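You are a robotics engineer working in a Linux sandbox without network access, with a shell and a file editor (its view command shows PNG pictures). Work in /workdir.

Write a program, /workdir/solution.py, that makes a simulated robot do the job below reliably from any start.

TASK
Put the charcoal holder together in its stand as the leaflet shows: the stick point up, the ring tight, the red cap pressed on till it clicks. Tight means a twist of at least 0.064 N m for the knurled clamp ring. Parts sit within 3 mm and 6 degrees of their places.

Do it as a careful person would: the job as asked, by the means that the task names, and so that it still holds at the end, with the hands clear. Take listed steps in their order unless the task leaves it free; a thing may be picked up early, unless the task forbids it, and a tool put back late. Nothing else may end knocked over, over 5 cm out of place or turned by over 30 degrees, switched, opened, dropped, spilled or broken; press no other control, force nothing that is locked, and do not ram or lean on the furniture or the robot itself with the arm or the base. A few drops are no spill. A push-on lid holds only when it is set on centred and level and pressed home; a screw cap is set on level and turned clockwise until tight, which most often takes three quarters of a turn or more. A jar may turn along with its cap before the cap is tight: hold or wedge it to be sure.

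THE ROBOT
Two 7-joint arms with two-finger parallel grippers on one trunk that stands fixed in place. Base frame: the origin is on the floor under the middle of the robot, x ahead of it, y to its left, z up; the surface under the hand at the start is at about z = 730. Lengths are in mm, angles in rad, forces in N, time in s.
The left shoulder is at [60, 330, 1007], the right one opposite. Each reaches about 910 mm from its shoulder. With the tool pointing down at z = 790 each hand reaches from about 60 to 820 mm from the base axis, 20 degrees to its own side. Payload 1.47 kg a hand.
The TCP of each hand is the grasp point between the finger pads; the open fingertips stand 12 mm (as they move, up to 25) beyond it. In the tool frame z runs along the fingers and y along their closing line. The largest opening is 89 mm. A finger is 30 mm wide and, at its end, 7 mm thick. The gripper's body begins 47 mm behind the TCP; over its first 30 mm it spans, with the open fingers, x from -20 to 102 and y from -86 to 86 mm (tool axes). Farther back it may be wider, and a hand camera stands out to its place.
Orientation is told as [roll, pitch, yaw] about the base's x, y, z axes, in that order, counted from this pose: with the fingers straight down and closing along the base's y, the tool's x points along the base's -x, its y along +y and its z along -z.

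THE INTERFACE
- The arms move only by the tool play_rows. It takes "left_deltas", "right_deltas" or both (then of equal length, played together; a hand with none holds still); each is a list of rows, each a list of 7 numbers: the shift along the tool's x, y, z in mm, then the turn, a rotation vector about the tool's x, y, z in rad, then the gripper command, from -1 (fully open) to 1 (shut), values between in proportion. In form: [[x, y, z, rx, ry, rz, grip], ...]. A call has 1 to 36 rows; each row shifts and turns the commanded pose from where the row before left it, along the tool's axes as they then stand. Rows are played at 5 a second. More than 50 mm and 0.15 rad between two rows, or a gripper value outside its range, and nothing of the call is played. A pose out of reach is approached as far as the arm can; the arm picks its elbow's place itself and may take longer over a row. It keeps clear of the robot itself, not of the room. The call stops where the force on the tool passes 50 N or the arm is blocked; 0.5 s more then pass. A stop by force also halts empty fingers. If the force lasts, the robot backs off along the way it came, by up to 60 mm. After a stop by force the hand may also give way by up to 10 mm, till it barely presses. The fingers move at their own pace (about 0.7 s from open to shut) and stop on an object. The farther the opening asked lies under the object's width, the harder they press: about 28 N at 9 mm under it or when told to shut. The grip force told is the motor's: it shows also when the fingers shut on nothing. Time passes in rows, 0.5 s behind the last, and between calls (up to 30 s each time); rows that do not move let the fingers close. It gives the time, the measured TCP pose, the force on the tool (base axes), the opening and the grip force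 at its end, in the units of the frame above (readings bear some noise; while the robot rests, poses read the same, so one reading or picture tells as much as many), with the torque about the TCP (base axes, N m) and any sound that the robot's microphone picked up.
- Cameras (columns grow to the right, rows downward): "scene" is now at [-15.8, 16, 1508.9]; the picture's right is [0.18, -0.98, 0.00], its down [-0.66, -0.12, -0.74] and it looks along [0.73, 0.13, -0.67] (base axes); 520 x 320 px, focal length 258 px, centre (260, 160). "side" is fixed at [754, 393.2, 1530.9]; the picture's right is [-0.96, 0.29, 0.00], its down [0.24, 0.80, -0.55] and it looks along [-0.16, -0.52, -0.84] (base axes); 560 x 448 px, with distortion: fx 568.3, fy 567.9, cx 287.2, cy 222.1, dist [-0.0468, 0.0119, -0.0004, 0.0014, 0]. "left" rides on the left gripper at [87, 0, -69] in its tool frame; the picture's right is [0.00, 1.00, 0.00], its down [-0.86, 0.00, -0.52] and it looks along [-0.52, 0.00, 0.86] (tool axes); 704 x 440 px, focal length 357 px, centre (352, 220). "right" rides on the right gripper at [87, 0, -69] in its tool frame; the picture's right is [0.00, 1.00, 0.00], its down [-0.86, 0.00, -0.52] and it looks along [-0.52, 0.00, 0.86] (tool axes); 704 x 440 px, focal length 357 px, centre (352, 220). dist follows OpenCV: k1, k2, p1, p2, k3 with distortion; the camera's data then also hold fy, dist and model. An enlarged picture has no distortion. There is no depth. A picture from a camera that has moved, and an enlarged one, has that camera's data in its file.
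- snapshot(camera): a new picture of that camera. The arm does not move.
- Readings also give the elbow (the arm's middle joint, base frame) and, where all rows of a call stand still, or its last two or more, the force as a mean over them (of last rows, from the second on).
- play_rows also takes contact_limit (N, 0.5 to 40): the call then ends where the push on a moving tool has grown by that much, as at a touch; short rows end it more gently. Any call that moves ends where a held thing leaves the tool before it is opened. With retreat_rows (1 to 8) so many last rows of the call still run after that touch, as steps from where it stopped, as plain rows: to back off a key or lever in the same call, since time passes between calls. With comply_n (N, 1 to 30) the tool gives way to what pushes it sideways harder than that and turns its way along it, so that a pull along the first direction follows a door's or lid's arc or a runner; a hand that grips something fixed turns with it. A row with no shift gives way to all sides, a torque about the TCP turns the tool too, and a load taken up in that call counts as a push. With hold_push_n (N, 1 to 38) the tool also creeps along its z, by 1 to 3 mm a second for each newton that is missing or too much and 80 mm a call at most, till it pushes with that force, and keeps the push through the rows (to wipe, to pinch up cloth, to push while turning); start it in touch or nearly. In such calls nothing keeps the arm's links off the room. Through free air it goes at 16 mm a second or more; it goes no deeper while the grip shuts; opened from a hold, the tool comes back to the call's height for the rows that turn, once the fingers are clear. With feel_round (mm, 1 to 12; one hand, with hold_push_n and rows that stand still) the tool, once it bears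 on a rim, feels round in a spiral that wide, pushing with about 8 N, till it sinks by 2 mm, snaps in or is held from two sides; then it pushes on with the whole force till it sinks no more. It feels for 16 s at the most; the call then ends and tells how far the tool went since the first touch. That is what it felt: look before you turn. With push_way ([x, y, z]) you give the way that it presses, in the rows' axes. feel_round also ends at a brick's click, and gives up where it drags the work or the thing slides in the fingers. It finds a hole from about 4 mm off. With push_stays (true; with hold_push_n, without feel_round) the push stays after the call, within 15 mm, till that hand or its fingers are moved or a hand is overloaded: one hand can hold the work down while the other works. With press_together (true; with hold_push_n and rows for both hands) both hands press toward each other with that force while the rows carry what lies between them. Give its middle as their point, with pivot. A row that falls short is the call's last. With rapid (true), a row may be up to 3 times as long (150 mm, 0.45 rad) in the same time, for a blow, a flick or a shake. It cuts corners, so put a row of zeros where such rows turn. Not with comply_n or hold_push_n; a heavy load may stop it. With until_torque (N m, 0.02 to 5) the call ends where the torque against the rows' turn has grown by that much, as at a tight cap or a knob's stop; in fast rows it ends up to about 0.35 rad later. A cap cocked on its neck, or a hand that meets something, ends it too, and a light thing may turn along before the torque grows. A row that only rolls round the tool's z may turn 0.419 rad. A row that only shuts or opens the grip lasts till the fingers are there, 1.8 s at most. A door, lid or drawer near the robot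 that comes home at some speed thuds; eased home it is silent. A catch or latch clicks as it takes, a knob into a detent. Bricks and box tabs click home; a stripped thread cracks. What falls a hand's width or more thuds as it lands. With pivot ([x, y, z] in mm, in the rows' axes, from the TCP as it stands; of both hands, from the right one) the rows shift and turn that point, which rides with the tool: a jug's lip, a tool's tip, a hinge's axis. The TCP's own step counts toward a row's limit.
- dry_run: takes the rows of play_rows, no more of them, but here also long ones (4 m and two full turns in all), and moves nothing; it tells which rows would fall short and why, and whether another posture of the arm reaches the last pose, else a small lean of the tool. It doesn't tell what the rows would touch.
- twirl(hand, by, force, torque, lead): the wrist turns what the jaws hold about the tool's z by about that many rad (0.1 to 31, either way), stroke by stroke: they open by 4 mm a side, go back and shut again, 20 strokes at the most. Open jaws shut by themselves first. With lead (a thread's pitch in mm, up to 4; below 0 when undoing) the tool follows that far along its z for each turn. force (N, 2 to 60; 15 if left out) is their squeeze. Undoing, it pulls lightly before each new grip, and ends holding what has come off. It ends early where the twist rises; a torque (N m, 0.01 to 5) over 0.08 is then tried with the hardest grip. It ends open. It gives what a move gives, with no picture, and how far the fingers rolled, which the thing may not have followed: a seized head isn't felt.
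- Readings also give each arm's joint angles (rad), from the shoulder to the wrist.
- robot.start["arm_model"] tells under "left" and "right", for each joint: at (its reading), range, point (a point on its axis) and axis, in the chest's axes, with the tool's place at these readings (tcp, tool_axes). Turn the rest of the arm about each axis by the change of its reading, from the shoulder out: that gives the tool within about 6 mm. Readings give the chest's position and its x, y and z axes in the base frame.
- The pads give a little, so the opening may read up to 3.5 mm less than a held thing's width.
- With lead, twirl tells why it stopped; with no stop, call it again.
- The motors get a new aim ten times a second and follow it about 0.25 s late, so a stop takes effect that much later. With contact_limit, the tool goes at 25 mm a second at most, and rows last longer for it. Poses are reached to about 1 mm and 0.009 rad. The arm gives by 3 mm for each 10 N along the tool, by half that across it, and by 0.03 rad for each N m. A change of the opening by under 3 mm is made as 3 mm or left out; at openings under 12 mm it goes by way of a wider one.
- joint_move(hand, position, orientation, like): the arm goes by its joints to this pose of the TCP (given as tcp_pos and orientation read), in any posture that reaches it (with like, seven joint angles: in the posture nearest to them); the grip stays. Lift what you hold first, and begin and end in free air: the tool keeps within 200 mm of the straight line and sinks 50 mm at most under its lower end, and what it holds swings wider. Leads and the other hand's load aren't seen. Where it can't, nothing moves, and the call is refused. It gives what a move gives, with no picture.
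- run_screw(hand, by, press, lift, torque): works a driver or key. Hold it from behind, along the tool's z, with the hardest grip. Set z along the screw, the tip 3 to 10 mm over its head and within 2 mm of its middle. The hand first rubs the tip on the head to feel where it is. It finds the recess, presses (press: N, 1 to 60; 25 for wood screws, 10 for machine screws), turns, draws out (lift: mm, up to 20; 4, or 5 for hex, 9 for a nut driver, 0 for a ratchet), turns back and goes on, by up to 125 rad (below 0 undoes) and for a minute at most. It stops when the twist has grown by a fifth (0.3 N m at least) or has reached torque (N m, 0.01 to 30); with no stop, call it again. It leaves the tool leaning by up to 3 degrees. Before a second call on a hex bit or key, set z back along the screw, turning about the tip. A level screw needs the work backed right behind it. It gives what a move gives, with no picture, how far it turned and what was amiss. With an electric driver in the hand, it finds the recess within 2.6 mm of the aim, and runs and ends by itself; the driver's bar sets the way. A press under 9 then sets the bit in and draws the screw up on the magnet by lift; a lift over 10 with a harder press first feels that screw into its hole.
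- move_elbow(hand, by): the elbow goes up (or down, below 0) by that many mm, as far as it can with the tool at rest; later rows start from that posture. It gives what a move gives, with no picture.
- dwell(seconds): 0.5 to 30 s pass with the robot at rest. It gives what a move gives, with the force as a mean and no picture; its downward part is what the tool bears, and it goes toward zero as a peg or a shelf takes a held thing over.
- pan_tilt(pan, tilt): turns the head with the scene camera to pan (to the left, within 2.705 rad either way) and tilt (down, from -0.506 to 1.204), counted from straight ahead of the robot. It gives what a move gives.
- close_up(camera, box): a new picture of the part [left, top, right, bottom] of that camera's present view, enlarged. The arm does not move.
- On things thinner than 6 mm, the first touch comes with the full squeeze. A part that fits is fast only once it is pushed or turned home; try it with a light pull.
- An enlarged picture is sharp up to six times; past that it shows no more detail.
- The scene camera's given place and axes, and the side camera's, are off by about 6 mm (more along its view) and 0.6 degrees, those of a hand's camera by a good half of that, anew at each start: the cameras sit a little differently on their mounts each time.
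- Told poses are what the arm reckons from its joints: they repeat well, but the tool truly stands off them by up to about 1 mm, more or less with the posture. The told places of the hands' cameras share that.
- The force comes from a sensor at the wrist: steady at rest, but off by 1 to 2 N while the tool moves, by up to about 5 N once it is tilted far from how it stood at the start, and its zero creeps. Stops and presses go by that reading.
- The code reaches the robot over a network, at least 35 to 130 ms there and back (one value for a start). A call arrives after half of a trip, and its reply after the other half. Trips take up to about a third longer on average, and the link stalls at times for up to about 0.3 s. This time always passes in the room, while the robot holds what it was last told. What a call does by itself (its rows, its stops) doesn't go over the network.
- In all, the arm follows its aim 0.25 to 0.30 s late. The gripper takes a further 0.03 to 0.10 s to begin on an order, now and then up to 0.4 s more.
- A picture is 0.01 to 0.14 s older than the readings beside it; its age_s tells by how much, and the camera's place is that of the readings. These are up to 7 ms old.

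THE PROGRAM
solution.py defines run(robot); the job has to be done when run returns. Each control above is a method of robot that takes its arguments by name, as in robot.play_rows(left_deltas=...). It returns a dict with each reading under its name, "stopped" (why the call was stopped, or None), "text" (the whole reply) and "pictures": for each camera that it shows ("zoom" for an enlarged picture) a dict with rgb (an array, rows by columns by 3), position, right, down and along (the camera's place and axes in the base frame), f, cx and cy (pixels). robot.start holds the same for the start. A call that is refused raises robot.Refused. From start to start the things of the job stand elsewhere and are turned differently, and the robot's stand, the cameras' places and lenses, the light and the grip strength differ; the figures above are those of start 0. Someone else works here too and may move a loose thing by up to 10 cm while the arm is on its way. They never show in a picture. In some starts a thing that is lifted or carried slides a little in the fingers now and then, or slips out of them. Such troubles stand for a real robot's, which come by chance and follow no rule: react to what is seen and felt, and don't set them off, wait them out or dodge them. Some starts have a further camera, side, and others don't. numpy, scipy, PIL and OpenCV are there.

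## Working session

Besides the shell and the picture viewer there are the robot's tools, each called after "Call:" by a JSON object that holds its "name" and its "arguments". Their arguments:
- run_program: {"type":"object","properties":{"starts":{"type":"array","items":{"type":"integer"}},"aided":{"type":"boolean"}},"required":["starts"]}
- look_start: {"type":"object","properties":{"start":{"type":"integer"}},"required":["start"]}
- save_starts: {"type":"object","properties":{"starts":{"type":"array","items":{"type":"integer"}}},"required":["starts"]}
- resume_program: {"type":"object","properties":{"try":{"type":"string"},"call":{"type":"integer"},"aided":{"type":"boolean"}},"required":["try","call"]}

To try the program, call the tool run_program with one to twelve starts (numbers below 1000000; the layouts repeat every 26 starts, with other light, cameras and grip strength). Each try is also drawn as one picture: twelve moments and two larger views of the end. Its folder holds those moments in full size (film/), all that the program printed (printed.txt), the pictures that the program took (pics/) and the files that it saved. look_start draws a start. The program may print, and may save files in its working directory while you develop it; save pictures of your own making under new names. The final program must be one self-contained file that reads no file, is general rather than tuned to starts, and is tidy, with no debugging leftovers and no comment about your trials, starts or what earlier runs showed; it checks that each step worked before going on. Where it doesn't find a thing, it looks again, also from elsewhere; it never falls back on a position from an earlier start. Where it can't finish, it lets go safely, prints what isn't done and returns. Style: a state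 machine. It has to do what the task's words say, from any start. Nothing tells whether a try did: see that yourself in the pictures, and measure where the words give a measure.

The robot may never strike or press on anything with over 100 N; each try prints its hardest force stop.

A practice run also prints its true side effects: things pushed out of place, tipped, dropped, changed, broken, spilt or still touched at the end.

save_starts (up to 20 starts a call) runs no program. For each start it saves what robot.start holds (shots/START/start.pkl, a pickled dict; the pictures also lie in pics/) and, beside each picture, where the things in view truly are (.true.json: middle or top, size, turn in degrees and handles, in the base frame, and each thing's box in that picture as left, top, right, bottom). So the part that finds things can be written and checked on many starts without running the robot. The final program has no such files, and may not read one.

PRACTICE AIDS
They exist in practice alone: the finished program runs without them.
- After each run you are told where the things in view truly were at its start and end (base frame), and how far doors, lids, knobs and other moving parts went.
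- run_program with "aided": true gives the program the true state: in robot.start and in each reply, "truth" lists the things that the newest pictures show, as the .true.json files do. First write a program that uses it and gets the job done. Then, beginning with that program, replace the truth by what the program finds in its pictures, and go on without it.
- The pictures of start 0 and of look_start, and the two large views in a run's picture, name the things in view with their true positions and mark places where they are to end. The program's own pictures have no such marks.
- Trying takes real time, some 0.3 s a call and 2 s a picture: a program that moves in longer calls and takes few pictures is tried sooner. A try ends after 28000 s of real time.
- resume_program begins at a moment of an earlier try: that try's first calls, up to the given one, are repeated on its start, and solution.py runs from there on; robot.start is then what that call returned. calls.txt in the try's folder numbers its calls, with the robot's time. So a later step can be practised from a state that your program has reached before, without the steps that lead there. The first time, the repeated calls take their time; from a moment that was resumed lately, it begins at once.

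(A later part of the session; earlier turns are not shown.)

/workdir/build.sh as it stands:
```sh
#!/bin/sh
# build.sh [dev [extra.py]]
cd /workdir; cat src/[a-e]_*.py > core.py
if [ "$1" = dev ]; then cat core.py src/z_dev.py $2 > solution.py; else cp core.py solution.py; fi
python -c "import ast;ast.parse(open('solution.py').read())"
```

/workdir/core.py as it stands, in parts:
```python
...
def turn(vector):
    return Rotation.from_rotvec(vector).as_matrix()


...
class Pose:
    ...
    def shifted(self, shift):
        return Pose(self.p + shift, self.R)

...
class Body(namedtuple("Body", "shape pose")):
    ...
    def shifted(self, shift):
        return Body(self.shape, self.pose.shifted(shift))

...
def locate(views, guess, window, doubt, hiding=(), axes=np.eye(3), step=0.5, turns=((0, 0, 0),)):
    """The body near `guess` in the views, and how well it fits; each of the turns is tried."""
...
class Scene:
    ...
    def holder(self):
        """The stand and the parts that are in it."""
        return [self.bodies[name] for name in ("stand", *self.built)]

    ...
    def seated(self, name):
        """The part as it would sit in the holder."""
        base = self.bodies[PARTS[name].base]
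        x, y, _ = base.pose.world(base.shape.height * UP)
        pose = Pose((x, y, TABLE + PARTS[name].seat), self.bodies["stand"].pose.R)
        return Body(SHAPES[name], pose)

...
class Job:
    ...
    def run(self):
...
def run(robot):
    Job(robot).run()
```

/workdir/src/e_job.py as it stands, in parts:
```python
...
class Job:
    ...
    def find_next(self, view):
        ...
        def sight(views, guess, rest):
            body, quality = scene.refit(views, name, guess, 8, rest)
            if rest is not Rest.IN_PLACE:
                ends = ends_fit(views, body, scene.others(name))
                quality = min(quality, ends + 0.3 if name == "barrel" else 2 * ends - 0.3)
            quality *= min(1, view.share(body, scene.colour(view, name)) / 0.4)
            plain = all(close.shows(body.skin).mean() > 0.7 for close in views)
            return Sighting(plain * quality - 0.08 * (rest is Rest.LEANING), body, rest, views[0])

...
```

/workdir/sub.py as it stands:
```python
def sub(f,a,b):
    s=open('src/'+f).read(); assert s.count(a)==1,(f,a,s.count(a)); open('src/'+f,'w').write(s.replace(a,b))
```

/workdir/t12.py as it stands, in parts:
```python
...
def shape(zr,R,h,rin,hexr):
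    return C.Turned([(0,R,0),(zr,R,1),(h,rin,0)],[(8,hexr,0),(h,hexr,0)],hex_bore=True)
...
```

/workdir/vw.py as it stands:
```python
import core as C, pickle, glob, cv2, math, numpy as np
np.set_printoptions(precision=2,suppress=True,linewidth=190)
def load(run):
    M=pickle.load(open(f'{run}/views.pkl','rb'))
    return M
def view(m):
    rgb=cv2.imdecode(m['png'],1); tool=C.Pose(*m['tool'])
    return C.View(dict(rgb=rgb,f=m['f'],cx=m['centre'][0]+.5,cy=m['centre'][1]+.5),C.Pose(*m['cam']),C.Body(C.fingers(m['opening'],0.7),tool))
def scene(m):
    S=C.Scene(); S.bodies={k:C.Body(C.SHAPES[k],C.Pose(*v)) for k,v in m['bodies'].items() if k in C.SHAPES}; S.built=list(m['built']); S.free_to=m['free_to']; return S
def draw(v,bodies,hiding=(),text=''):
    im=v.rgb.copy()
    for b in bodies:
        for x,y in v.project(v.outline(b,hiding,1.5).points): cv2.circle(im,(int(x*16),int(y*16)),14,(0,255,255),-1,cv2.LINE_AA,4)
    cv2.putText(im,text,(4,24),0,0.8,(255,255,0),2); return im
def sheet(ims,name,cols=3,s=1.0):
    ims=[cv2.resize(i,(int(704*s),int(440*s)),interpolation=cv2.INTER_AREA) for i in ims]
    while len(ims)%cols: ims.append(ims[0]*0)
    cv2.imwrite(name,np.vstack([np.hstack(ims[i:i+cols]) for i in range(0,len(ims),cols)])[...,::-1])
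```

```bash
cd /workdir && export OMP_NUM_THREADS=1 OPENBLAS_NUM_THREADS=1 && ./build.sh dev && for n in collet cap stick; do echo == $n; timeout 180 python t55.py $n; cp o.jpg o_$n.jpg; done
```

```text
== collet
035_start187 123 [543.0, 219.0, 738.0] q 0.67 share 0.79 err 0.4 [0.65 0.7 ]
035_start186 99 [642.0, 106.0, 763.0] q 0.41 share 0.76 err 2.0 [0.33 0.43]
035_start187 150 [460.0, 6.0, 738.0] q 0.64 share 0.81 err 0.9 [0.68 0.61]
035_start186 121 [642.0, 106.0, 763.0] q 0.40 share 0.76 err 2.2 [0.3  0.42]
035_start187 176 [449.0, 57.0, 738.0] q 0.64 share 0.70 err 1.1 [0.6  0.66]
035_start186 167 [716.0, 193.0, 738.0] q 0.75 share 0.84 err 1.2 [0.76 0.75]
035_start185 99 [679.0, 47.0, 738.0] q 0.68 share 0.70 err 0.3 [0.71 0.63]
035_start186 175 [716.0, 193.0, 738.0] q 0.59 share 0.86 err 1.5 [0.61 0.59]
035_start185 108 [679.0, 47.0, 738.0] q 0.70 share 0.63 err 0.7 [0.72 0.69]
035_start186 185 [716.0, 193.0, 738.0] q 0.64 share 0.87 err 3.4 [0.7  0.62]
035_start185 117 [679.0, 47.0, 738.0] q 0.67 share 0.62 err 0.5 [0.7  0.64]
035_start186 199 [716.0, 193.0, 738.0] q 0.74 share 0.82 err 1.3 [0.73 0.71]
035_start185 125 [679.0, 47.0, 738.0] q 0.63 share 0.70 err 0.5 [0.53 0.7 ]
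035_start183 107 [649.0, -122.0, 756.0] q 0.64 share 0.76 err 1.6 [0.37 0.72]
035_start185 135 [679.0, 47.0, 738.0] q 0.64 share 0.77 err 1.0 [0.56 0.7 ]
035_start183 136 [459.0, -2.0, 738.0] q 0.64 share 0.73 err 1.5 [0.51 0.57]
035_start185 154 [679.0, 47.0, 738.0] q 0.67 share 0.75 err 0.9 [0.72 0.61]
035_start183 164 [416.0, -11.0, 738.0] q 0.69 share 0.67 err 1.6 [0.63 0.71]
035_start185 172 [679.0, 47.0, 738.0] q 0.69 share 0.78 err 0.6 [0.73 0.62]
033_start165 272 [693.0, 55.0, 756.0] q 0.68 share 0.69 err 1.0 [0.64 0.71]
035_start185 213 [631.0, 101.0, 738.0] q 0.70 share 0.79 err 1.4 [0.75 0.67]
033_start163 111 [649.0, -114.0, 756.0] q 0.58 share 0.69 err 1.8 [0.53 0.6 ]
033_start161 89 [589.0, 10.0, 756.0] no candidate 0 2
033_start162 91 [488.0, -62.0, 738.0] q 0.67 share 0.71 err 0.9 [0.69 0.66]
033_start161 107 [589.0, 10.0, 756.0] q 0.66 share 0.73 err 0.8 [0.45 0.58]
033_start162 121 [409.0, 1.0, 737.0] q 0.69 share 0.77 err 1.1 [0.69 0.68]
033_start159 97 [657.0, -75.0, 756.0] q 0.53 share 0.76 err 0.4 [0.36 0.6 ]
033_start161 118 [589.0, 10.0, 756.0] q 0.71 share 0.74 err 1.1 [0.76 0.65]
033_start158 89 [647.0, -30.0, 756.0] q 0.57 share 0.76 err 1.5 [0.47 0.6 ]
033_start157 93 [661.0, -28.0, 763.0] q 0.44 share 0.66 err 1.9 [0.42 0.44]
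032_start136 101 [492.0, -3.0, 738.0] no candidate 0 1
033_start156 383 [689.0, -115.0, 756.0] q 0.68 share 0.68 err 0.9 [0.62 0.73]
030_start32 99 [452.0, -18.0, 738.0] q 0.70 share 0.67 err 1.4 [0.5  0.59]
030_start33 102 [754.0, -9.0, 738.0] q 0.64 share 0.80 err 1.0 [0.57 0.61]
030_start31 95 [633.0, 81.0, 738.0] q 0.72 share 0.84 err 2.1 [0.79 0.62]
030_start33 112 [754.0, -9.0, 738.0] q 0.68 share 0.78 err 1.2 [0.64 0.71]
030_start31 103 [633.0, 81.0, 738.0] q 0.58 share 0.69 err 1.8 [0.49 0.59]
030_start33 121 [754.0, -9.0, 738.0] q 0.75 share 0.84 err 1.2 [0.75 0.73]
030_start31 113 [633.0, 81.0, 738.0] q 0.69 share 0.63 err 2.0 [0.76 0.65]
030_start33 134 [754.0, -9.0, 738.0] q 0.68 share 0.82 err 2.9 [0.64 0.69]
030_start31 141 [461.0, -1.0, 738.0] q 0.60 share 0.65 err 1.6 [0.48 0.66]
030_start33 143 [754.0, -9.0, 738.0] q 0.68 share 0.79 err 1.3 [0.5 0.7]
030_start29 178 [641.0, -41.0, 756.0] q 0.60 share 0.76 err 0.6 [0.49 0.66]
030_start28 111 [568.0, 56.0, 738.0] q 0.67 share 0.81 err 1.0 [0.68 0.67]
030_start27 105 [527.0, -24.0, 738.0] q 0.62 share 0.73 err 0.9 [0.55 0.6 ]
== cap
033_start165 498 [672.0, 2.0, 759.0] q 0.73 share 0.91 err 1.0 [0.79 0.53]
035_start184 512 [643.0, -120.0, 759.0] q 0.79 share 0.90 err 1.4 [0.77 0.52]
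033_start162 385 [624.0, -3.0, 741.0] q 0.68 share 0.88 err 2.1 [0.75 0.45]
033_start161 365 [671.0, 111.0, 741.0] q 0.74 share 0.90 err 1.8 [0.74 0.63]
033_start162 401 [624.0, -3.0, 741.0] q 0.79 share 0.89 err 2.9 [0.93 0.62]
033_start161 392 [460.0, 0.0, 741.0] q 0.81 share 0.84 err 1.4 [0.81 0.46]
033_start162 409 [624.0, -3.0, 741.0] q 0.71 share 0.87 err 2.9 [0.38 0.3 ]
033_start160 405 [657.0, 108.0, 759.0] q 0.73 share 0.91 err 1.3 [0.73 0.4 ]
033_start162 419 [624.0, -3.0, 741.0] q 0.75 share 0.87 err 1.6 [0.9  0.54]
033_start160 433 [462.0, 0.0, 741.0] q 0.74 share 0.70 err 1.2 [0.52 0.27]
033_start162 428 [624.0, -3.0, 741.0] q 0.81 share 0.89 err 2.1 [0.89 0.56]
033_start159 344 [733.0, -82.0, 759.0] q 0.84 share 0.91 err 1.1 [0.86 0.67]
033_start158 326 [649.0, -17.0, 759.0] q 0.74 share 0.94 err 1.7 [0.67 0.61]
033_start156 704 [709.0, -18.0, 748.0] q 0.45 share 0.88 err 7.9 [0.38 0.38]
032_start136 301 [577.0, -108.0, 759.0] q 0.64 share 0.88 err 2.1 [0.68 0.43]
033_start156 733 [508.0, 17.0, 741.0] q 0.80 share 0.82 err 1.1 [0.7  0.49]
030_start31 399 [642.0, 32.0, 759.0] q 0.82 share 0.94 err 2.1 [0.89 0.64]
030_start29 401 [624.0, 62.0, 741.0] q 0.79 share 0.89 err 1.3 [0.72 0.61]
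030_start27 320 [695.0, -91.0, 759.0] q 0.77 share 0.92 err 1.1 [0.69 0.55]
== stick
035_start185 279 [726.0, 38.0, 734.0] q 0.86 share 0.69 err 1.1 [0.7  0.73]
035_start184 187 [681.0, -139.0, 752.0] q 0.81 share 0.78 err 1.0 [0.72 0.64]
035_start184 214 [460.0, 1.0, 734.0] q 0.64 share 0.65 err 1.2 [0.54 0.67]
035_start185 287 [726.0, 38.0, 734.0] q 0.86 share 0.71 err 0.8 [0.72 0.84]
035_start184 247 [460.0, 2.0, 734.0] q 0.63 share 0.60 err 1.3 [0.32 0.32]
035_start185 311 [738.0, 29.0, 734.0] q 0.88 share 0.67 err 0.6 [0.74 0.74]
033_start165 338 [673.0, 28.0, 752.0] q 0.83 share 0.87 err 1.4 [0.74 0.69]
035_start185 334 [745.0, 21.0, 734.0] q 0.82 share 0.70 err 0.6 [0.63 0.81]
035_start185 345 [745.0, 21.0, 734.0] q 0.80 share 0.75 err 0.7 [0.62 0.73]
033_start162 194 [656.0, -181.0, 752.0] q 0.87 share 0.74 err 1.5 [0.73 0.81]
035_start185 355 [745.0, 21.0, 734.0] q 0.84 share 0.42 err 0.5 [0.83 0.74]
033_start161 185 [679.0, -93.0, 752.0] q 0.81 share 0.90 err 1.5 [0.78 0.82]
035_start185 377 [745.0, 21.0, 734.0] q 0.68 share 0.67 err 1.6 [0.68 0.6 ]
035_start185 387 [745.0, 21.0, 734.0] no candidate 0 3
033_start160 219 [703.0, 46.0, 752.0] q 0.86 share 0.94 err 1.5 [0.  0.7]
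033_start158 154 [698.0, -100.0, 760.0] q 0.74 share 0.67 err 7.7 [0.68 0.25]
033_start160 248 [459.0, 0.0, 734.0] q 0.72 share 0.59 err 1.4 [0.65 0.65]
033_start156 447 [694.0, -138.0, 752.0] q 0.83 share 0.82 err 0.3 [0.71 0.7 ]
030_start32 164 [598.0, -80.0, 752.0] q 0.76 share 0.80 err 0.6 [0.71 0.72]
033_start156 474 [511.0, 0.0, 734.0] q 0.76 share 0.81 err 0.4 [0.74 0.65]
030_start32 193 [409.0, -4.0, 734.0] q 0.51 share 0.69 err 2.8 [0.51 0.49]
033_start156 499 [508.0, -38.0, 734.0] q 0.77 share 0.71 err 1.5 [0.65 0.75]
030_start31 212 [663.0, 18.0, 752.0] q 0.86 share 0.82 err 1.5 [0.   0.83]
030_start32 248 [411.0, -4.0, 734.0] q 0.48 share 0.81 err 8.5 [0.51 0.12]
030_start31 244 [464.0, 0.0, 734.0] q 0.65 share 0.71 err 2.2 [0.62 0.61]
030_start32 271 [411.0, -4.0, 734.0] q 0.53 share 0.82 err 8.5 [0.59 0.13]
030_start28 175 [673.0, -108.0, 752.0] q 0.86 share 0.84 err 1.4 [0.78 0.63]
030_start32 304 [411.0, -4.0, 734.0] q 0.34 share 0.30 err 6.0 [0.25 0.26]
030_start32 318 [411.0, -4.0, 734.0] q 0.31 share 0.36 err 11.3 [0.25 0.18]
030_start32 327 [411.0, -4.0, 734.0] no candidate 0 5
```

```bash
cd /workdir && cat src/z_dev.py; cat vw.py; cat lg.sh; ls runs | tail -20
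```

```text
# ======================= development harness (not part of the final program)
import sys, pickle, time, traceback, contextlib
np.set_printoptions(precision=1, suppress=True, linewidth=200)
DEV = dict(drop=None)
class Rec:
    def __init__(s, robot):
        s._r=robot; s.start=robot.start; s.Refused=robot.Refused; s.truth={}; s.log=open('log.txt','w'); s.n=0; s.last=dict(robot.start); s.note(robot.start); s.hook=None
    def note(s,r):
        for t in r.get('truth',[]) or []: s.truth[t['name'].split()[-1]]=t
    def __getattr__(s,name):
        f=getattr(s._r,name)
        def call(**k):
            if s.hook: k=s.hook(name,k) or k
            try: r=f(**k)
            except s.Refused as e: print('REFUSED',name,{a:np.round(b,1) for a,b in k.items() if a in('position','like')},str(e)[:300],file=s.log,flush=True); raise
            s.n+=1; s.note(r); s.last.update(r)
            h=k.get('hand') or k.get('camera') or ('left' if 'left_deltas' in k else 'right' if 'right_deltas' in k else None)
            o=f"{s.n} {name} "+' '.join(f"{a}={len(b) if 'deltas' in a else b}" for a,b in k.items() if a not in('like','position','orientation'))
            if h and h+'_tcp_pos' in r: o+=f" -> {r[h+'_tcp_pos']} F{r[h+'_ft_force']} T{r[h+'_wrist_torque']} w{r[h+'_width']}/{r[h+'_grip_force']} q{np.array(r[h+'_joint angles'])} t{r['time_s']}"
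            if r.get('stopped') or r.get('heard'): o+=f" STOP {r.get('stopped')} HEARD {r.get('heard')}"
            if 'out of reach' in r.get('text',''): o+=' OUT-OF-REACH'
            print(o,file=s.log,flush=True); return r
        return call
class Tee:
    def __init__(s,*f): s.f=f
    def write(s,t):
        for f in s.f: f.write(t)
    def flush(s): pass
def run(robot):
    rec=Rec(robot); fits=[]; g=globals(); loc=g['locate']; t0=time.time()
    def logged(views,guess,window,doubt,hiding=(),*a,**k):
        b,q=loc(views,guess,window,doubt,hiding,*a,**k)
        if views and views[0].f>400:
            n=([m for m in SHAPES if SHAPES[m] is b.shape]+['stand'])[0]; t=rec.truth.get(n)
            print(f"   FIT {n} q={q:.2f} moved={b.pose.p-guess.pose.p} mid={b.middle} tilt={math.degrees(math.acos(min(1,b.pose.axis[2]))):.1f}",
                  f"err={b.middle-t['centre']} true_tilt={t['tilt']}" if t else '',file=rec.log)
            for v in (views if job.now!='survey' or q>0.5 else []):
                im=v.rgb.copy()
                for x,y in v.project(v.outline(b,hiding,1.5).points): cv2.circle(im,(int(x*16),int(y*16)),16,(0,255,255),-1,cv2.LINE_AA,4)
                cv2.putText(im,f"{rec.n} {job.now} {n} {q:.2f}",(4,24),0,0.8,(255,255,0),2); fits.append(cv2.resize(im,None,fx=.5,fy=.5,interpolation=cv2.INTER_AREA))
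        return b,q
    g['locate']=logged
    metas=[]; av=Arm.view
    def view(arm,picture):
        v=av(arm,picture)
        if picture is not robot.start['pictures'][arm.side]:
            metas.append(dict(n=rec.n,state=job.now,part=job.part,side=arm.side,f=v.f,centre=v.centre,cam=(v.camera.p,v.camera.R),tool=(arm.pose.p,arm.pose.R),opening=arm.opening,truth={k:dict(t) for k,t in rec.truth.items()},
                 built=list(job.scene.built),free_to=job.scene.free_to,hold=job.hold and (job.hold.p,job.hold.R),bodies={k:(b.pose.p,b.pose.R) for k,b in job.scene.bodies.items()},png=cv2.imencode('.png',picture['rgb'])[1]))
        return v
    Arm.view=view
    job=Job(rec); job.now=''
    for st in State:
        n=st.name.lower()
        if hasattr(job,n):
            def wrap(f=getattr(job,n),n=n):
                job.now=n; print('==',n,job.part,job.arm.side,round(time.time()-t0),file=rec.log); r=f()
                if n=='approach' and job.plan: p=job.plan; print('   PLAN',p.arm.side,p.opening,'tilt',round(math.acos(-p.on_part.axis[2]),2),'along',round(p.on_part.world(22*UP)[2]),file=rec.log)
                return r
            setattr(job,n,wrap)
    if 'setup' in g: g['setup'](job,rec)
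    try:
        with contextlib.redirect_stdout(Tee(sys.stdout,rec.log)): job.run()
    except Exception: traceback.print_exc(file=sys.stdout)
    finally:
        pickle.dump(metas,open('views.pkl','wb')); Arm.view=av; g['locate']=loc; print('real',round(time.time()-t0),'calls',rec.n,'sim',rec.last['time_s'])
        for k in range(0,len(fits),30):
            F=fits[k:k+30]; M=np.zeros((220*((len(F)+4)//5),352*5,3),np.uint8)
            for i,im in enumerate(F): M[i//5*220:i//5*220+im.shape[0],i%5*352:i%5*352+im.shape[1]]=im[:220,:352]
            cv2.imwrite(f'fits{k//30}.jpg',M[...,::-1])
import core as C, pickle, glob, cv2, math, numpy as np
np.set_printoptions(precision=2,suppress=True,linewidth=190)
def load(run):
    M=pickle.load(open(f'{run}/views.pkl','rb'))
    return M
def view(m):
    rgb=cv2.imdecode(m['png'],1); tool=C.Pose(*m['tool'])
    return C.View(dict(rgb=rgb,f=m['f'],cx=m['centre'][0]+.5,cy=m['centre'][1]+.5),C.Pose(*m['cam']),C.Body(C.fingers(m['opening'],0.7),tool))
def scene(m):
    S=C.Scene(); S.bodies={k:C.Body(C.SHAPES[k],C.Pose(*v)) for k,v in m['bodies'].items() if k in C.SHAPES}; S.built=list(m['built']); S.free_to=m['free_to']; return S
def draw(v,bodies,hiding=(),text=''):
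    im=v.rgb.copy()
    for b in bodies:
        for x,y in v.project(v.outline(b,hiding,1.5).points): cv2.circle(im,(int(x*16),int(y*16)),14,(0,255,255),-1,cv2.LINE_AA,4)
    cv2.putText(im,text,(4,24),0,0.8,(255,255,0),2); return im
def sheet(ims,name,cols=3,s=1.0):
    ims=[cv2.resize(i,(int(704*s),int(440*s)),interpolation=cv2.INTER_AREA) for i in ims]
    while len(ims)%cols: ims.append(ims[0]*0)
    cv2.imwrite(name,np.vstack([np.hstack(ims[i:i+cols]) for i in range(0,len(ims),cols)])[...,::-1])
#!/bin/sh
# lg.sh run from to
awk -v a=$2 -v b=$3 '/^[0-9]/{n=$1} n>=a&&n<=b' runs/$1/log.txt | sed 's/ T\[[^]]*\]//; s/STOP stopped in row/STOP/' | cut -c1-175 | awk '/FIT/{if(st=="survey"||st=="aim"||st=="check"){last=$0; next}} /^==/{st=$2} {if(last){print last; last=""} print}' | grep -v "dwell"
033_start158
033_start159
033_start160
033_start161
033_start162
033_start163
033_start164
033_start165
034_start156
034_start160
034_start164
034_start165
034_start166
034_start167
035_start182
035_start183
035_start184
035_start185
035_start186
035_start187
```

```bash
cd /workdir && python - <<'E'
from vw import *
M=load('runs/035_start183')
for m in M:
    if m['state']=='survey' and m['part']=='ring' and m['f']<400:
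        print(m['n'],m['truth'].get('ring'))
E
cat runs/035_start184/printed.txt | tail -30; ./lg.sh 035_start184 520 640 | head -120
```

```text
287 {'name': 'knurled clamp ring', 'centre': [631.0, -86.0, 762.0], 'size': [26.0, 26.0, 33.0], 'yaw': -36.0, 'tilt': 90, 'foot_top_z': [743.0, 780.0]}
315 {'name': 'knurled clamp ring', 'centre': [459.0, 3.0, 744.0], 'size': [26.0, 26.0, 33.0], 'yaw': -40.0, 'tilt': 90, 'foot_top_z': [725.0, 762.0]}
326 {'name': 'knurled clamp ring', 'centre': [459.0, 3.0, 744.0], 'size': [26.0, 26.0, 33.0], 'yaw': -40.0, 'tilt': 90, 'foot_top_z': [725.0, 762.0]}
332 {'name': 'knurled clamp ring', 'centre': [459.0, 3.0, 744.0], 'size': [26.0, 26.0, 33.0], 'yaw': -40.0, 'tilt': 90, 'foot_top_z': [725.0, 762.0]}
337 {'name': 'knurled clamp ring', 'centre': [459.0, 3.0, 744.0], 'size': [26.0, 26.0, 33.0], 'yaw': -40.0, 'tilt': 90, 'foot_top_z': [725.0, 762.0]}
348 {'name': 'knurled clamp ring', 'centre': [459.0, 3.0, 744.0], 'size': [26.0, 26.0, 33.0], 'yaw': -40.0, 'tilt': 90, 'foot_top_z': [725.0, 762.0]}
359 {'name': 'knurled clamp ring', 'centre': [459.0, 3.0, 744.0], 'size': [26.0, 26.0, 33.0], 'yaw': -40.0, 'tilt': 90, 'foot_top_z': [725.0, 762.0]}
barrel: not seen in the holder
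barrel: not in sight
collet: it has left the fingers
stick: it has left the fingers
FORCED skew 0.8 stick
stick: it cannot be brought to the holder so
ring: it has left the fingers
ring: not in sight
ring: not seen in the holder
ring: not in sight
ring: not in sight
ring: not in sight
ring: not in sight
FORCED skew 0.8 ring
ring: not in sight
ring: not in sight
ring: not in sight
cap: it has left the fingers
FORCED skew 0.4 cap
cap: it does not go in
cap: not seen in the holder
cap: not in sight
cap: not seen in the holder
cap: not in sight
cap: not in sight
cap: not in sight
cap: not in sight
cap: not in sight
Not done: cap on and clicked (the cap or its place cannot be found or reached).
real 1354 calls 646 sim 1244.0
521 close_up camera=right box=[274, 69, 415, 157]
   FIT cap q=0.73 moved=[-1.6 -0.6 -0.8] mid=[ 642.8 -120.6  758.4] tilt=89.6 err=[-0.2 -0.6 -0.6] true_tilt=90
522 play_rows right_deltas=15 contact_limit=6 -> [652.0, -136.1, 803.2] F[0.5, 0.5, 0.7] w55.5/0.0 q[0.2 0.8 0.  1.4 0.2 1.1 0.9] t1070.5
524 close_up camera=right box=[242, 212, 439, 336]
   FIT cap q=0.81 moved=[-0.3  0.  -1.1] mid=[ 642.5 -120.5  758.1] tilt=89.4 err=[-0.5 -0.5 -0.9] true_tilt=90
525 play_rows right_deltas=1 contact_limit=6 -> [652.1, -136.1, 803.3] F[0.5, 0.5, 0.7] w55.5/0.1 q[0.2 0.8 0.  1.4 0.2 1.1 0.9] t1072.6
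   PLAN right 55.2777255155361 tilt 1.39 along 33
== grasp cap right 1152
526 play_rows right_deltas=7 contact_limit=4 -> [651.6, -136.0, 778.9] F[0.5, 0.4, 0.8] w55.5/0.1 q[0.2 0.8 0.1 1.4 0.1 1.  0.9] t1074.6
527 play_rows right_deltas=9 contact_limit=2 -> [651.8, -135.2, 772.6] F[0.4, 0.4, 0.9] w55.5/0.1 q[0.2 0.8 0.1 1.4 0.1 1.  0.9] t1077.0
528 play_rows right_deltas=1 -> [653.3, -135.3, 775.4] F[3.1, 1.3, 2.9] w22.9/27.7 q[0.2 0.8 0.1 1.4 0.1 1.  0.9] t1078.1
529 play_rows right_deltas=4 -> [649.7, -136.0, 791.2] F[0.6, 0.4, 0.6] w22.9/27.8 q[0.2 0.8 0.1 1.4 0.1 1.1 0.9] t1079.5
== carry cap right 1157
530 play_rows right_deltas=5 -> [651.2, -135.4, 920.3] F[0.4, 0.3, 0.5] w22.9/28.3 q[0.2 0.7 0.1 1.2 0.1 1.4 1. ] t1081.1
531 play_rows right_deltas=6 -> [551.8, -135.4, 1060.7] F[0.8, 0.6, 0.9] w22.9/27.9 q[0.2 0.3 0.1 1.4 0.1 1.5 1. ] t1083.7
532 joint_move hand=right -> [530.5, 72.6, 1071.1] F[0.4, -0.7, 1.2] w22.9/28.0 q[ 1.   0.4  0.1  1.6 -1.4  1.5  2.1] t1086.3
533 play_rows right_deltas=14 contact_limit=5 -> [529.3, 72.4, 933.4] F[0.2, -0.8, 1.3] w22.9/28.0 q[ 1.   0.6  0.1  1.7 -1.5  1.5  2.3] t1093.2
== aim cap right 1171
535 close_up camera=right box=[237, 271, 471, 417]
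   FIT cap q=0.41 moved=[-0.3  0.3  0.2] mid=[551.2  61.1 922.9] tilt=10.5 err=[ 8.2 -5.9 10.9] true_tilt=14
536 close_up camera=right box=[154, 246, 272, 319]
   FIT ring q=0.51 moved=[-3.2 -0.4  0. ] mid=[648.9 109.8 837.4] tilt=0.3 err=[-2.1 -0.2 -0.6] true_tilt=0
== insert cap right 1173
537 play_rows right_deltas=6 -> [626.5, 122.0, 929.2] F[0.5, -0.9, 1.2] w22.9/28.0 q[ 1.   1.   0.   1.2 -1.6  1.5  2.1] t1097.0
538 play_rows right_deltas=3 contact_limit=4 -> [626.3, 121.9, 911.3] F[0.5, -0.8, 2.7] w22.9/27.9 q[ 1.   1.1  0.   1.1 -1.6  1.5  2.2] t1098.8 STOP 3 (right hand): the force
539 play_rows right_deltas=36 contact_limit=3 -> [625.9, 122.2, 911.3] F[0.6, -0.8, 2.9] w22.9/28.1 q[ 1.   1.1  0.   1.1 -1.6  1.5  2.2] t1100.3 STOP 5 (right hand): the forc
540 play_rows right_deltas=1 -> [626.0, 122.1, 911.3] F[0.5, -0.7, 2.6] w22.9/27.6 q[ 1.   1.1  0.   1.1 -1.6  1.5  2.2] t1101.0
541 play_rows right_deltas=1 contact_limit=4 -> [626.1, 122.6, 911.2] F[0.5, -0.9, 3.2] w22.9/28.5 q[ 1.   1.1  0.   1.1 -1.6  1.5  2.2] t1102.1 STOP 1 (right hand): the force
542 play_rows right_deltas=36 contact_limit=3 -> [626.0, 122.0, 911.1] F[0.4, -0.9, 3.2] w22.9/27.9 q[ 1.   1.1  0.   1.1 -1.6  1.5  2.2] t1103.5 STOP 4 (right hand): the forc
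543 play_rows right_deltas=1 -> [626.0, 122.1, 911.2] F[0.3, -0.8, 2.9] w22.9/27.7 q[ 1.   1.1  0.   1.1 -1.6  1.5  2.2] t1104.3
544 play_rows right_deltas=1 contact_limit=4 -> [625.9, 122.1, 910.9] F[0.3, -0.8, 3.0] w22.9/28.2 q[ 1.   1.1  0.   1.1 -1.6  1.5  2.2] t1105.4 STOP 1 (right hand): the force
545 play_rows right_deltas=35 contact_limit=3 -> [626.5, 122.2, 910.9] F[0.4, -0.9, 3.2] w22.9/27.7 q[ 1.   1.1  0.   1.1 -1.6  1.5  2.2] t1106.8 STOP 4 (right hand): the forc
546 play_rows right_deltas=1 -> [626.5, 122.3, 910.9] F[0.4, -0.9, 2.9] w22.9/28.3 q[ 1.   1.1  0.   1.1 -1.6  1.5  2.2] t1107.6
547 play_rows right_deltas=1 contact_limit=4 -> [626.1, 121.7, 910.2] F[0.2, -0.8, 2.6] w22.6/27.8 q[ 1.   1.1  0.   1.1 -1.6  1.5  2.2] t1108.8 STOP 1 (right hand): the force
548 play_rows right_deltas=35 contact_limit=3 -> [625.4, 122.4, 910.2] F[0.4, -0.8, 2.8] w22.6/27.7 q[ 1.   1.1  0.   1.1 -1.6  1.5  2.2] t1110.2 STOP 4 (right hand): the forc
549 play_rows right_deltas=1 -> [625.4, 122.4, 910.2] F[0.3, -0.8, 2.6] w22.6/28.0 q[ 1.   1.1  0.   1.1 -1.6  1.5  2.2] t1111.0
550 play_rows right_deltas=1 contact_limit=4 -> [625.8, 121.9, 910.2] F[0.3, -0.7, 2.7] w22.6/27.3 q[ 1.   1.1  0.   1.1 -1.6  1.5  2.2] t1112.1 STOP 1 (right hand): the force
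551 play_rows right_deltas=35 contact_limit=3 -> [626.3, 121.7, 909.9] F[0.3, -0.8, 3.1] w22.6/27.9 q[ 1.   1.1 -0.   1.1 -1.6  1.5  2.2] t1113.4 STOP 4 (right hand): the forc
552 play_rows right_deltas=1 -> [626.2, 121.8, 909.9] F[0.3, -0.8, 2.8] w22.6/28.4 q[ 1.   1.1 -0.   1.1 -1.6  1.5  2.2] t1114.2
553 play_rows right_deltas=1 contact_limit=4 -> [626.6, 122.4, 909.9] F[0.3, -0.8, 3.2] w22.6/27.3 q[ 1.   1.1 -0.   1.1 -1.6  1.5  2.2] t1115.3 STOP 1 (right hand): the force
554 play_rows right_deltas=35 contact_limit=3 -> [625.9, 121.6, 909.8] F[0.4, -0.7, 3.0] w22.6/27.9 q[ 1.   1.1 -0.   1.1 -1.6  1.5  2.2] t1116.6 STOP 4 (right hand): the forc
555 play_rows right_deltas=1 -> [625.8, 121.6, 910.1] F[0.5, -0.9, 2.6] w22.6/27.3 q[ 1.   1.1 -0.   1.1 -1.6  1.5  2.2] t1117.4
556 play_rows right_deltas=1 contact_limit=4 -> [625.2, 122.1, 909.2] F[0.4, -0.8, 1.4] w21.8/27.7 q[ 1.   1.1 -0.   1.1 -1.6  1.5  2.2] t1118.5 STOP 1 (right hand): the force
557 play_rows right_deltas=34 contact_limit=3 -> [625.1, 121.6, 889.8] F[0.7, -0.8, 2.1] w21.8/27.8 q[ 1.   1.1 -0.   1.1 -1.6  1.5  2.2] t1123.1 STOP 20 (right hand): the for
558 play_rows right_deltas=18 contact_limit=5 -> [625.5, 121.9, 889.7] F[0.4, -0.9, 2.1] w21.8/28.0 q[ 1.   1.1 -0.   1.1 -1.6  1.5  2.2] t1124.8 STOP 6 (right hand): the forc
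559 play_rows right_deltas=18 contact_limit=8 -> [625.5, 121.5, 889.6] F[0.5, -0.7, 2.6] w21.8/27.5 q[ 1.   1.1 -0.   1.1 -1.6  1.5  2.2] t1127.0 STOP 8 (right hand): the forc
560 play_rows right_deltas=5 -> [624.7, 121.4, 902.5] F[0.2, -1.0, 1.2] w21.8/27.9 q[ 1.   1.1 -0.   1.1 -1.6  1.5  2.2] t1128.6
561 play_rows right_deltas=1 contact_limit=4 -> [628.7, 122.1, 902.0] F[0.3, -0.9, 1.2] w21.8/27.8 q[ 1.   1.1 -0.   1.1 -1.6  1.5  2.2] t1129.4
562 play_rows right_deltas=1 -> [630.1, 122.5, 902.5] F[0.4, -0.9, 1.3] w21.8/28.0 q[ 1.   1.1 -0.   1.1 -1.6  1.5  2.2] t1130.2
563 play_rows right_deltas=28 contact_limit=3 -> [629.7, 122.3, 887.6] F[-0.1, -0.9, 2.4] w21.8/27.6 q[ 1.   1.1 -0.   1.1 -1.6  1.5  2.2] t1134.0 STOP 16 (right hand): the fo
564 play_rows right_deltas=16 contact_limit=5 -> [629.8, 122.6, 886.9] F[0.0, -1.0, 2.7] w21.8/27.9 q[ 1.   1.1 -0.   1.1 -1.6  1.5  2.2] t1135.8 STOP 6 (right hand): the forc
565 play_rows right_deltas=15 contact_limit=8 -> [630.8, 122.2, 886.6] F[0.2, -1.1, 3.8] w21.5/27.9 q[ 1.   1.1 -0.   1.1 -1.6  1.5  2.2] t1138.1 STOP 9 (right hand): the forc
566 play_rows right_deltas=6 -> [629.3, 122.4, 901.9] F[0.1, -0.9, 1.2] w21.5/27.8 q[ 1.   1.1 -0.   1.1 -1.6  1.5  2.2] t1139.9
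567 play_rows right_deltas=1 contact_limit=4 -> [620.9, 121.4, 902.1] F[1.9, -1.0, 1.2] w21.5/28.2 q[ 1.   1.1 -0.   1.2 -1.6  1.5  2.2] t1140.8
568 play_rows right_deltas=1 -> [621.2, 122.1, 902.1] F[1.5, -1.3, 1.5] w21.5/27.3 q[ 1.   1.1 -0.   1.2 -1.6  1.5  2.2] t1141.6
569 play_rows right_deltas=1 -> [621.4, 122.0, 902.1] F[1.2, -1.2, 1.3] w21.5/28.0 q[ 1.   1.1 -0.   1.2 -1.6  1.5  2.2] t1142.4
570 play_rows right_deltas=1 -> [623.5, 121.9, 904.6] F[0.2, -1.0, 1.0] w21.5/27.4 q[ 1.   1.1 -0.   1.1 -1.6  1.5  2.2] t1143.2
571 play_rows right_deltas=1 -> [622.2, 121.8, 902.5] F[0.3, -0.8, 1.2] w21.5/27.8 q[ 1.   1.1 -0.   1.1 -1.6  1.5  2.2] t1144.0
572 play_rows right_deltas=28 contact_limit=3 -> [622.7, 121.2, 891.6] F[1.7, -0.9, 2.2] w21.5/28.5 q[ 1.   1.1 -0.   1.1 -1.6  1.5  2.2] t1146.9 STOP 12 (right hand): the for
573 play_rows right_deltas=19 contact_limit=5 -> [623.1, 121.1, 891.6] F[1.5, -0.8, 2.2] w21.5/27.5 q[ 1.   1.1 -0.   1.1 -1.6  1.5  2.2] t1148.6 STOP 6 (right hand): the forc
574 play_rows right_deltas=19 contact_limit=8 -> [622.7, 121.8, 891.3] F[1.5, -1.1, 2.6] w21.5/27.8 q[ 1.   1.1 -0.   1.1 -1.6  1.5  2.2] t1150.9 STOP 9 (right hand): the forc
575 play_rows right_deltas=4 -> [621.4, 121.7, 901.9] F[0.6, -0.9, 1.1] w21.5/28.2 q[ 1.   1.1 -0.   1.2 -1.6  1.5  2.2] t1152.2
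cap: it does not go in
== carry cap right 1272
576 play_rows right_deltas=1 -> [621.7, 121.3, 917.4] F[0.2, -1.2, 1.0] w21.5/27.7 q[ 1.   1.  -0.   1.2 -1.6  1.5  2.2] t1153.2
577 joint_move hand=right -> [517.3, 77.4, 1057.7] F[-0.1, -0.9, 0.9] w21.5/27.8 q[ 1.1  0.5  0.1  1.7 -1.5  1.6  2.1] t1154.5
578 play_rows right_deltas=14 contact_limit=5 -> [517.5, 78.1, 919.0] F[0.2, -0.9, 1.1] w21.5/28.3 q[ 1.1  0.8  0.1  1.7 -1.6  1.6  2.4] t1160.7
== aim cap right 1282
580 close_up camera=right box=[224, 233, 485, 396]
   FIT cap q=0.63 moved=[-0.4  0.1  0.6] mid=[538.6  67.  895.7] tilt=2.7 err=[ 4.6 -2.  -4.3] true_tilt=10
581 close_up camera=right box=[149, 250, 266, 323]
   FIT ring q=0.54 moved=[ 0.5 -0.   0. ] mid=[649.4 109.8 837.4] tilt=0.3 err=[-1.6 -0.2 -0.6] true_tilt=0
== insert cap right 1284
582 play_rows right_deltas=6 -> [628.4, 120.1, 930.2] F[0.3, -0.9, 1.1] w21.5/27.3 q[ 1.   1.   0.   1.1 -1.6  1.5  2.2] t1164.2
583 play_rows right_deltas=1 contact_limit=4 -> [627.8, 120.5, 919.9] F[0.3, -0.8, 1.0] w21.5/27.8 q[ 1.   1.1  0.   1.1 -1.6  1.5  2.2] t1165.2
584 play_rows right_deltas=1 -> [627.9, 120.4, 919.8] F[0.3, -0.6, 1.0] w21.5/27.9 q[ 1.   1.1  0.   1.1 -1.6  1.5  2.2] t1166.0
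585 play_rows right_deltas=1 -> [626.4, 120.3, 920.9] F[0.3, -0.9, 1.2] w21.5/28.4 q[ 1.   1.1  0.   1.1 -1.6  1.5  2.2] t1166.8
586 play_rows right_deltas=1 -> [627.6, 120.1, 919.9] F[0.4, -0.6, 1.0] w21.5/27.7 q[ 1.   1.1  0.   1.1 -1.6  1.5  2.2] t1167.5
587 play_rows right_deltas=1 -> [627.4, 120.2, 920.0] F[0.5, -0.7, 1.0] w21.5/28.1 q[ 1.   1.1  0.   1.1 -1.6  1.5  2.2] t1168.3
588 play_rows right_deltas=28 contact_limit=3 -> [627.9, 120.6, 890.2] F[0.4, -0.8, 2.2] w21.5/27.7 q[ 1.   1.1  0.   1.1 -1.6  1.5  2.2] t1174.5 STOP 28 (right hand): the for
589 play_rows right_deltas=1 -> [627.8, 120.6, 890.0] F[0.4, -0.8, 1.2] w39.2/0.0 q[ 1.   1.1  0.   1.1 -1.6  1.5  2.2] t1175.5
590 play_rows right_deltas=4 -> [627.7, 120.7, 905.2] F[0.5, -0.7, 0.8] w39.2/0.1 q[ 1.   1.1  0.   1.1 -1.6  1.5  2.2] t1176.9
== check cap right 1298
591 play_rows right_deltas=3 -> [627.7, 120.6, 964.9] F[0.3, -0.9, 1.2] w39.2/0.1 q[ 1.   1.   0.   1.2 -1.6  1.5  2.1] t1178.2
592 play_rows right_deltas=5 -> [628.1, 120.0, 1105.1] F[0.6, -1.0, 1.1] w39.2/0.2 q[ 1.   0.8  0.   1.1 -1.6  1.5  1.9] t1179.8
593 joint_move hand=right -> [599.3, -440.2, 1000.4] F[0.3, -0.1, 0.6] w39.2/0.1 q[-0.1 -0.  -0.1  2.2 -0.   0.6  0. ] t1182.8
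594 joint_move hand=right -> [648.3, 111.6, 960.2] F[0.4, 0.2, 0.4] w39.2/0.0 q[ 0.6  0.6  0.   1.5 -0.   0.4  0. ] t1184.6
595 play_rows right_deltas=1 -> [650.0, 109.8, 960.5] F[0.1, 0.1, 0.4] w60.3/0.1 q[ 0.6  0.6  0.   1.5  0.   0.4 -0. ] t1185.6
597 close_up camera=right box=[294, 264, 411, 337]
598 play_rows right_deltas=1 -> [649.6, 109.4, 965.8] F[0.2, 0.3, 0.3] w60.3/0.2 q[ 0.6  0.5  0.   1.5 -0.   0.5 -0. ] t1187.7
599 joint_move hand=right -> [576.7, 55.7, 960.6] F[0.2, 0.1, 0.4] w60.3/0.0 q[ 0.6  0.3  0.   2.  -0.   0.3  0. ] t1188.9
600 play_rows right_deltas=1 -> [576.9, 55.9, 960.4] F[0.3, 0.1, 0.5] w60.3/0.0 q[ 0.6  0.3  0.   2.  -0.   0.3  0. ] t1189.7
602 close_up camera=right box=[295, 101, 413, 175]
   FIT cap q=0.25 moved=[  0.6   0.1 -12.9] mid=[649.9 109.9 860.6] tilt=0.1 err=[ 4.9 -2.1 -7.4] true_tilt=20
cap: not seen in the holder
== survey cap right 1307
603 joint_move hand=right -> [580.1, -0.3, 1010.4] F[0.2, 0.2, 0.8] w60.3/0.2 q[ 0.8  0.2 -0.2  1.9 -0.5  0.7  0.9] t1193.2
604 play_rows right_deltas=1 -> [580.0, -0.1, 1010.2] F[0.3, 0.0, 0.5] w88.8/0.1 q[ 0.8  0.2 -0.2  1.9 -0.5  0.7  0.9] t1194.4
606 snapshot camera=right
607 close_up camera=right box=[120, 147, 237, 221]
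   FIT cap q=0.18 moved=[-0.3  1.   0.2] mid=[658.1 183.7 741.3] tilt=90.0 err=[  13.1   71.7 -126.7] true_tilt=20
608 close_up camera=right box=[124, 151, 241, 224]
   FIT cap q=0.29 moved=[-0.2  0.2 -0.2] mid=[648.1 171.6 753.1] tilt=34.8 err=[   3.1   59.6 -114.9] true_tilt=20
cap: not in sight
== check cap right 1315
609 joint_move hand=right -> [648.8, 109.4, 961.2] F[0.0, 0.2, 0.0] w88.8/0.0 q[ 0.6  0.6  0.   1.6  0.   0.4 -0. ] t1200.2
610 play_rows right_deltas=1 -> [649.3, 108.6, 960.9] F[0.1, 0.2, 0.4] w59.9/0.1 q[ 0.6  0.6  0.   1.6  0.   0.4 -0. ] t1201.3
612 close_up camera=right box=[294, 262, 411, 335]
613 joint_move hand=right -> [577.1, 55.7, 960.4] F[0.0, 0.3, 0.5] w59.9/0.0 q[ 0.6  0.3  0.   2.  -0.   0.3 -0. ] t1203.8
614 play_rows right_deltas=1 -> [577.1, 55.6, 960.9] F[0.1, 0.3, 0.3] w59.9/0.0 q[ 0.6  0.3  0.   2.   0.   0.3 -0. ] t1204.5
616 close_up camera=right box=[296, 102, 414, 176]
   FIT cap q=0.25 moved=[  2.3   2.5 -13.5] mid=[651.5 111.6 860. ] tilt=0.5 err=[ 6.5 -0.4 -8. ] true_tilt=20
cap: not seen in the holder
== survey cap right 1320
617 joint_move hand=right -> [598.6, -441.2, 999.7] F[0.3, 0.1, 0.3] w59.9/0.2 q[-0.1 -0.  -0.1  2.2  0.   0.6 -0. ] t1207.9
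618 joint_move hand=left -> [660.0, 141.5, 1010.2] F[0.0, 0.4, -0.6] w88.4/0.1 q[ 0.4  0.2 -0.1  1.9 -0.3  0.6  0.6] t1210.1
619 play_rows left_deltas=1 -> [659.9, 140.1, 1009.7] F[0.0, 0.4, -0.5] w88.4/0.1 q[ 0.4  0.2 -0.1  1.9 -0.3  0.6  0.6] t1211.6
621 snapshot camera=left
622 close_up camera=left box=[338, 267, 455, 340]
   FIT cap q=0.15 moved=[-0.1  3.1 -0. ] mid=[609.7  96.8 748.7] tilt=0.2 err=[ -35.3  -15.2 -119.3] true_tilt=20
```

```bash
cd /workdir && python - <<'E'
from sub import sub
sub('e_job.py','''                quality = min(quality, ends + 0.3 if name == "barrel" else 2 * ends - 0.3)
''','''                limit = 2 * ends - 0.3 if name == "stick" else (quality + ends) / 2 + 0.05
                quality = min(quality, limit)
''')
E
./build.sh dev
cat > t56.py <<'E'
from vw import *
import time
M=load('runs/035_start184')
ims=[]
for ns in ((597,602),(612,616)):
    ms=[m for m in M if m['n'] in ns]; V=[view(m) for m in ms]; S=scene(ms[0]); t=ms[0]['truth']['cap']; print(t)
    guess=S.seated('cap'); t0=time.time()
    leans=[0.3*C.turn(k*C.SIXTH*C.UP)@C.X for k in range(6)]
    b,q=C.locate(V,guess.shifted(7*C.UP),(8,8,12),(3,3,3,0.15,0.15,0.1),S.holder(),turns=leans,step=1)
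    print(q,b.middle,math.degrees(b.tilt),time.time()-t0)
    b,q=C.locate(V,b,(1,1,1),(3,3,3,0.15,0.15,0.1),S.holder())
    print(q,b.middle,math.degrees(b.tilt),time.time()-t0)
    ims+=[draw(v,[b],S.holder()) for v in V]
sheet(ims,'o.jpg',2,0.7)
E
python t56.py
```

```text
{'name': 'red point cap', 'centre': [645.0, 112.0, 868.0], 'size': [22.0, 22.0, 38.0], 'yaw': 152.0, 'tilt': 20, 'foot_top_z': [846.0, 890.0]}
0.6201138285940764 [644.79 112.22 865.72] 19.732595925077465 1.4355998039245605
0.833220037951399 [644.86 112.3  865.92] 20.052609956966858 1.5363504886627197
{'name': 'red point cap', 'centre': [645.0, 112.0, 868.0], 'size': [22.0, 22.0, 38.0], 'yaw': 152.0, 'tilt': 20, 'foot_top_z': [846.0, 890.0]}
0.6843632500610246 [644.68 112.23 867.03] 19.86404809743457 1.4040086269378662
0.7512745565683473 [644.69 112.28 867.28] 19.917268825398548 1.4949777126312256
```

View /workdir/o.jpg

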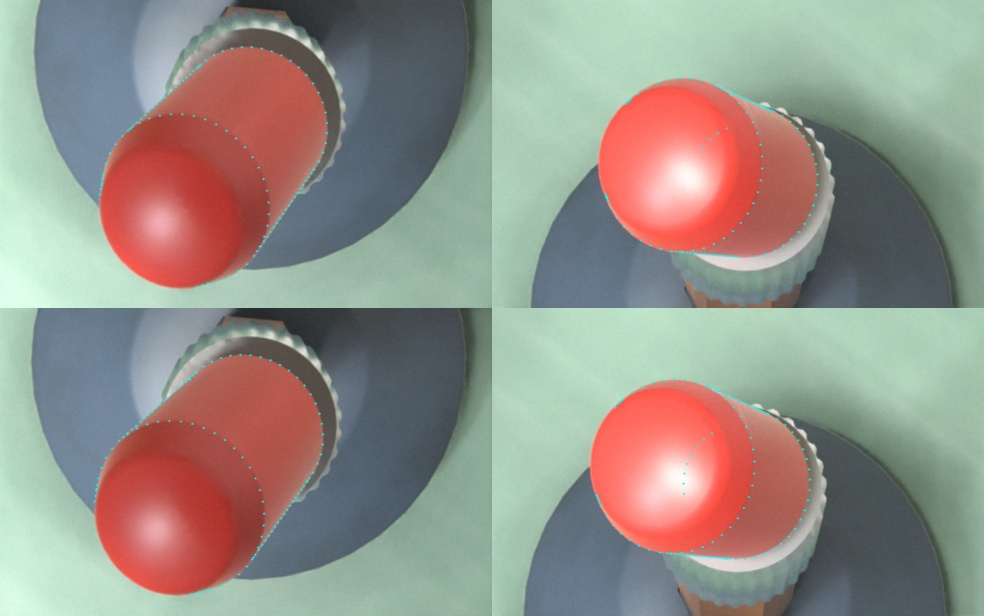

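```bash
cd /workdir && export OMP_NUM_THREADS=1 OPENBLAS_NUM_THREADS=1 && cat > t57.py <<'E'
from vw import *
from multiprocessing import Pool
LEANS=[0.3*C.turn(k*C.SIXTH*C.UP)@C.X for k in range(6)]
def one(run):
    out=[]
    try: M=load(run)
    except Exception: return out
    i=0
    while i<len(M)-1:
        a,b=M[i],M[i+1]
        if not(a['state']==b['state']=='check' and a['part']==b['part'] and b['n']-a['n']<9): i+=1; continue
        i+=2; name=a['part']; V=[view(a),view(b)]; S=scene(a); t=b['truth'].get(name)
        try: guess=S.seated(name)
        except KeyError: continue
        if name in S.built: S.built.remove(name)
        turns=C.HEX_TURNS if guess.shape.hexagonal else C.NO_TURN
        body,q=C.locate(V,guess.shifted(7*C.UP),(4,4,12),(2,2,3,.01,.01,.1),S.holder(),turns=turns)
        if q>0.6: continue
        d=(3,3,3,0.15,0.15,0.1)
        r,_=C.locate(V,guess.shifted(7*C.UP),(8,8,12),d,S.holder(),turns=LEANS,step=1)
        l,f=C.locate(V,r,(1,1,1),d,S.holder())
        print(run[5:],b['n'],name,'q %.2f lean %.2f tilt %.2f'%(q,f,l.tilt),'true',t and (t['tilt'],(np.array(t['centre'])-guess.middle).round()),'<<<<' if f>max(.55,q+.15) and l.tilt>.15 else '',flush=True)
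if __name__=='__main__':
    Pool(2).map(one,sorted(glob.glob('runs/03[0-9]*')+glob.glob('runs/029*'),reverse=True),1)
E
timeout 570 python t57.py > t57.txt; wc -l t57.txt; grep '<<<' t57.txt; sort -k7 -n -r t57.txt | awk '$9>0.1' | head -30
```

```text
62 t57.txt
035_start184 602 cap q 0.25 lean 0.83 tilt 0.35 true (20, array([-4.,  2.,  2.])) <<<<
035_start184 616 cap q 0.25 lean 0.75 tilt 0.35 true (20, array([-4.,  3.,  2.])) <<<<
035_start184 602 cap q 0.25 lean 0.83 tilt 0.35 true (20, array([-4.,  2.,  2.])) <<<<
035_start184 616 cap q 0.25 lean 0.75 tilt 0.35 true (20, array([-4.,  3.,  2.])) <<<<
030_start29 491 cap q 0.60 lean 0.60 tilt 0.17 true (0, array([ 0., -0., -0.])) 
029_start11 257 cap q 0.54 lean 0.53 tilt 0.19 true (0, array([ 1., -1., -0.])) 
035_start182 336 cap q 0.34 lean 0.50 tilt 0.23 true (90, array([-506.,  -54., -810.])) 
034_start156 284 ring q 0.58 lean 0.48 tilt 0.22 true (0, array([-1., -0., -2.])) 
030_start28 316 ring q 0.57 lean 0.48 tilt 0.20 true (0, array([ 0., -1., -2.])) 
029_start11 221 cap q 0.53 lean 0.48 tilt 0.20 true (0, array([-0., -3.,  0.])) 
030_start28 292 ring q 0.60 lean 0.47 tilt 0.18 true (0, array([-0.,  0.,  0.])) 
033_start161 323 ring q 0.57 lean 0.46 tilt 0.21 true (0, array([-0.,  1.,  0.])) 
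032_start130 224 ring q 0.57 lean 0.46 tilt 0.20 true (0, array([-1.,  0., -2.])) 
030_start29 454 cap q 0.55 lean 0.46 tilt 0.23 true (0, array([-1., -2.,  0.])) 
029_start87 246 cap q 0.59 lean 0.46 tilt 0.29 true (0, array([ 1.,  0., -0.])) 
029_start80 152 ring q 0.58 lean 0.46 tilt 0.23 true (0, array([ 0., -1.,  0.])) 
034_start166 230 ring q 0.59 lean 0.44 tilt 0.19 true (0, array([ 1., -1.,  0.])) 
033_start159 322 ring q 0.55 lean 0.44 tilt 0.19 true (0, array([ 0., -0., -2.])) 
032_start131 211 ring q 0.56 lean 0.44 tilt 0.21 true (0, array([-0.,  0.,  0.])) 
030_start31 354 ring q 0.60 lean 0.44 tilt 0.17 true (0, array([-1.,  0.,  0.])) 
029_start81 170 ring q 0.51 lean 0.44 tilt 0.17 true (0, array([ 0.,  0., -2.])) 
029_start5 175 ring q 0.58 lean 0.44 tilt 0.21 true (0, array([-0.,  2., -2.])) 
035_start186 163 collet q 0.46 lean 0.43 tilt 0.27 true (85, array([ 66.,  -9., -90.])) 
034_start167 327 ring q 0.58 lean 0.43 tilt 0.23 true (0, array([-0., -0., -2.])) 
034_start160 312 ring q 0.59 lean 0.43 tilt 0.21 true (0, array([-1., -0.,  0.])) 
033_start163 316 ring q 0.59 lean 0.43 tilt 0.22 true (0, array([ 1., -0., -2.])) 
033_start157 136 collet q 0.42 lean 0.43 tilt 0.18 true (85, array([128., 116., -90.])) 
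030_start32 76 barrel q 0.59 lean 0.43 tilt 0.26 true (0, array([0., 0., 0.])) 
029_start78 179 ring q 0.55 lean 0.43 tilt 0.24 true (0, array([ 1., -0., -2.])) 
035_start184 489 ring q 0.58 lean 0.41 tilt 0.34 true (0, array([ 0., -1., -2.])) 
033_start162 363 ring q 0.58 lean 0.41 tilt 0.22 true (0, array([-0.,  0., -2.])) 
033_start161 343 ring q 0.59 lean 0.41 tilt 0.21 true (0, array([ 0.,  0., -2.])) 
```

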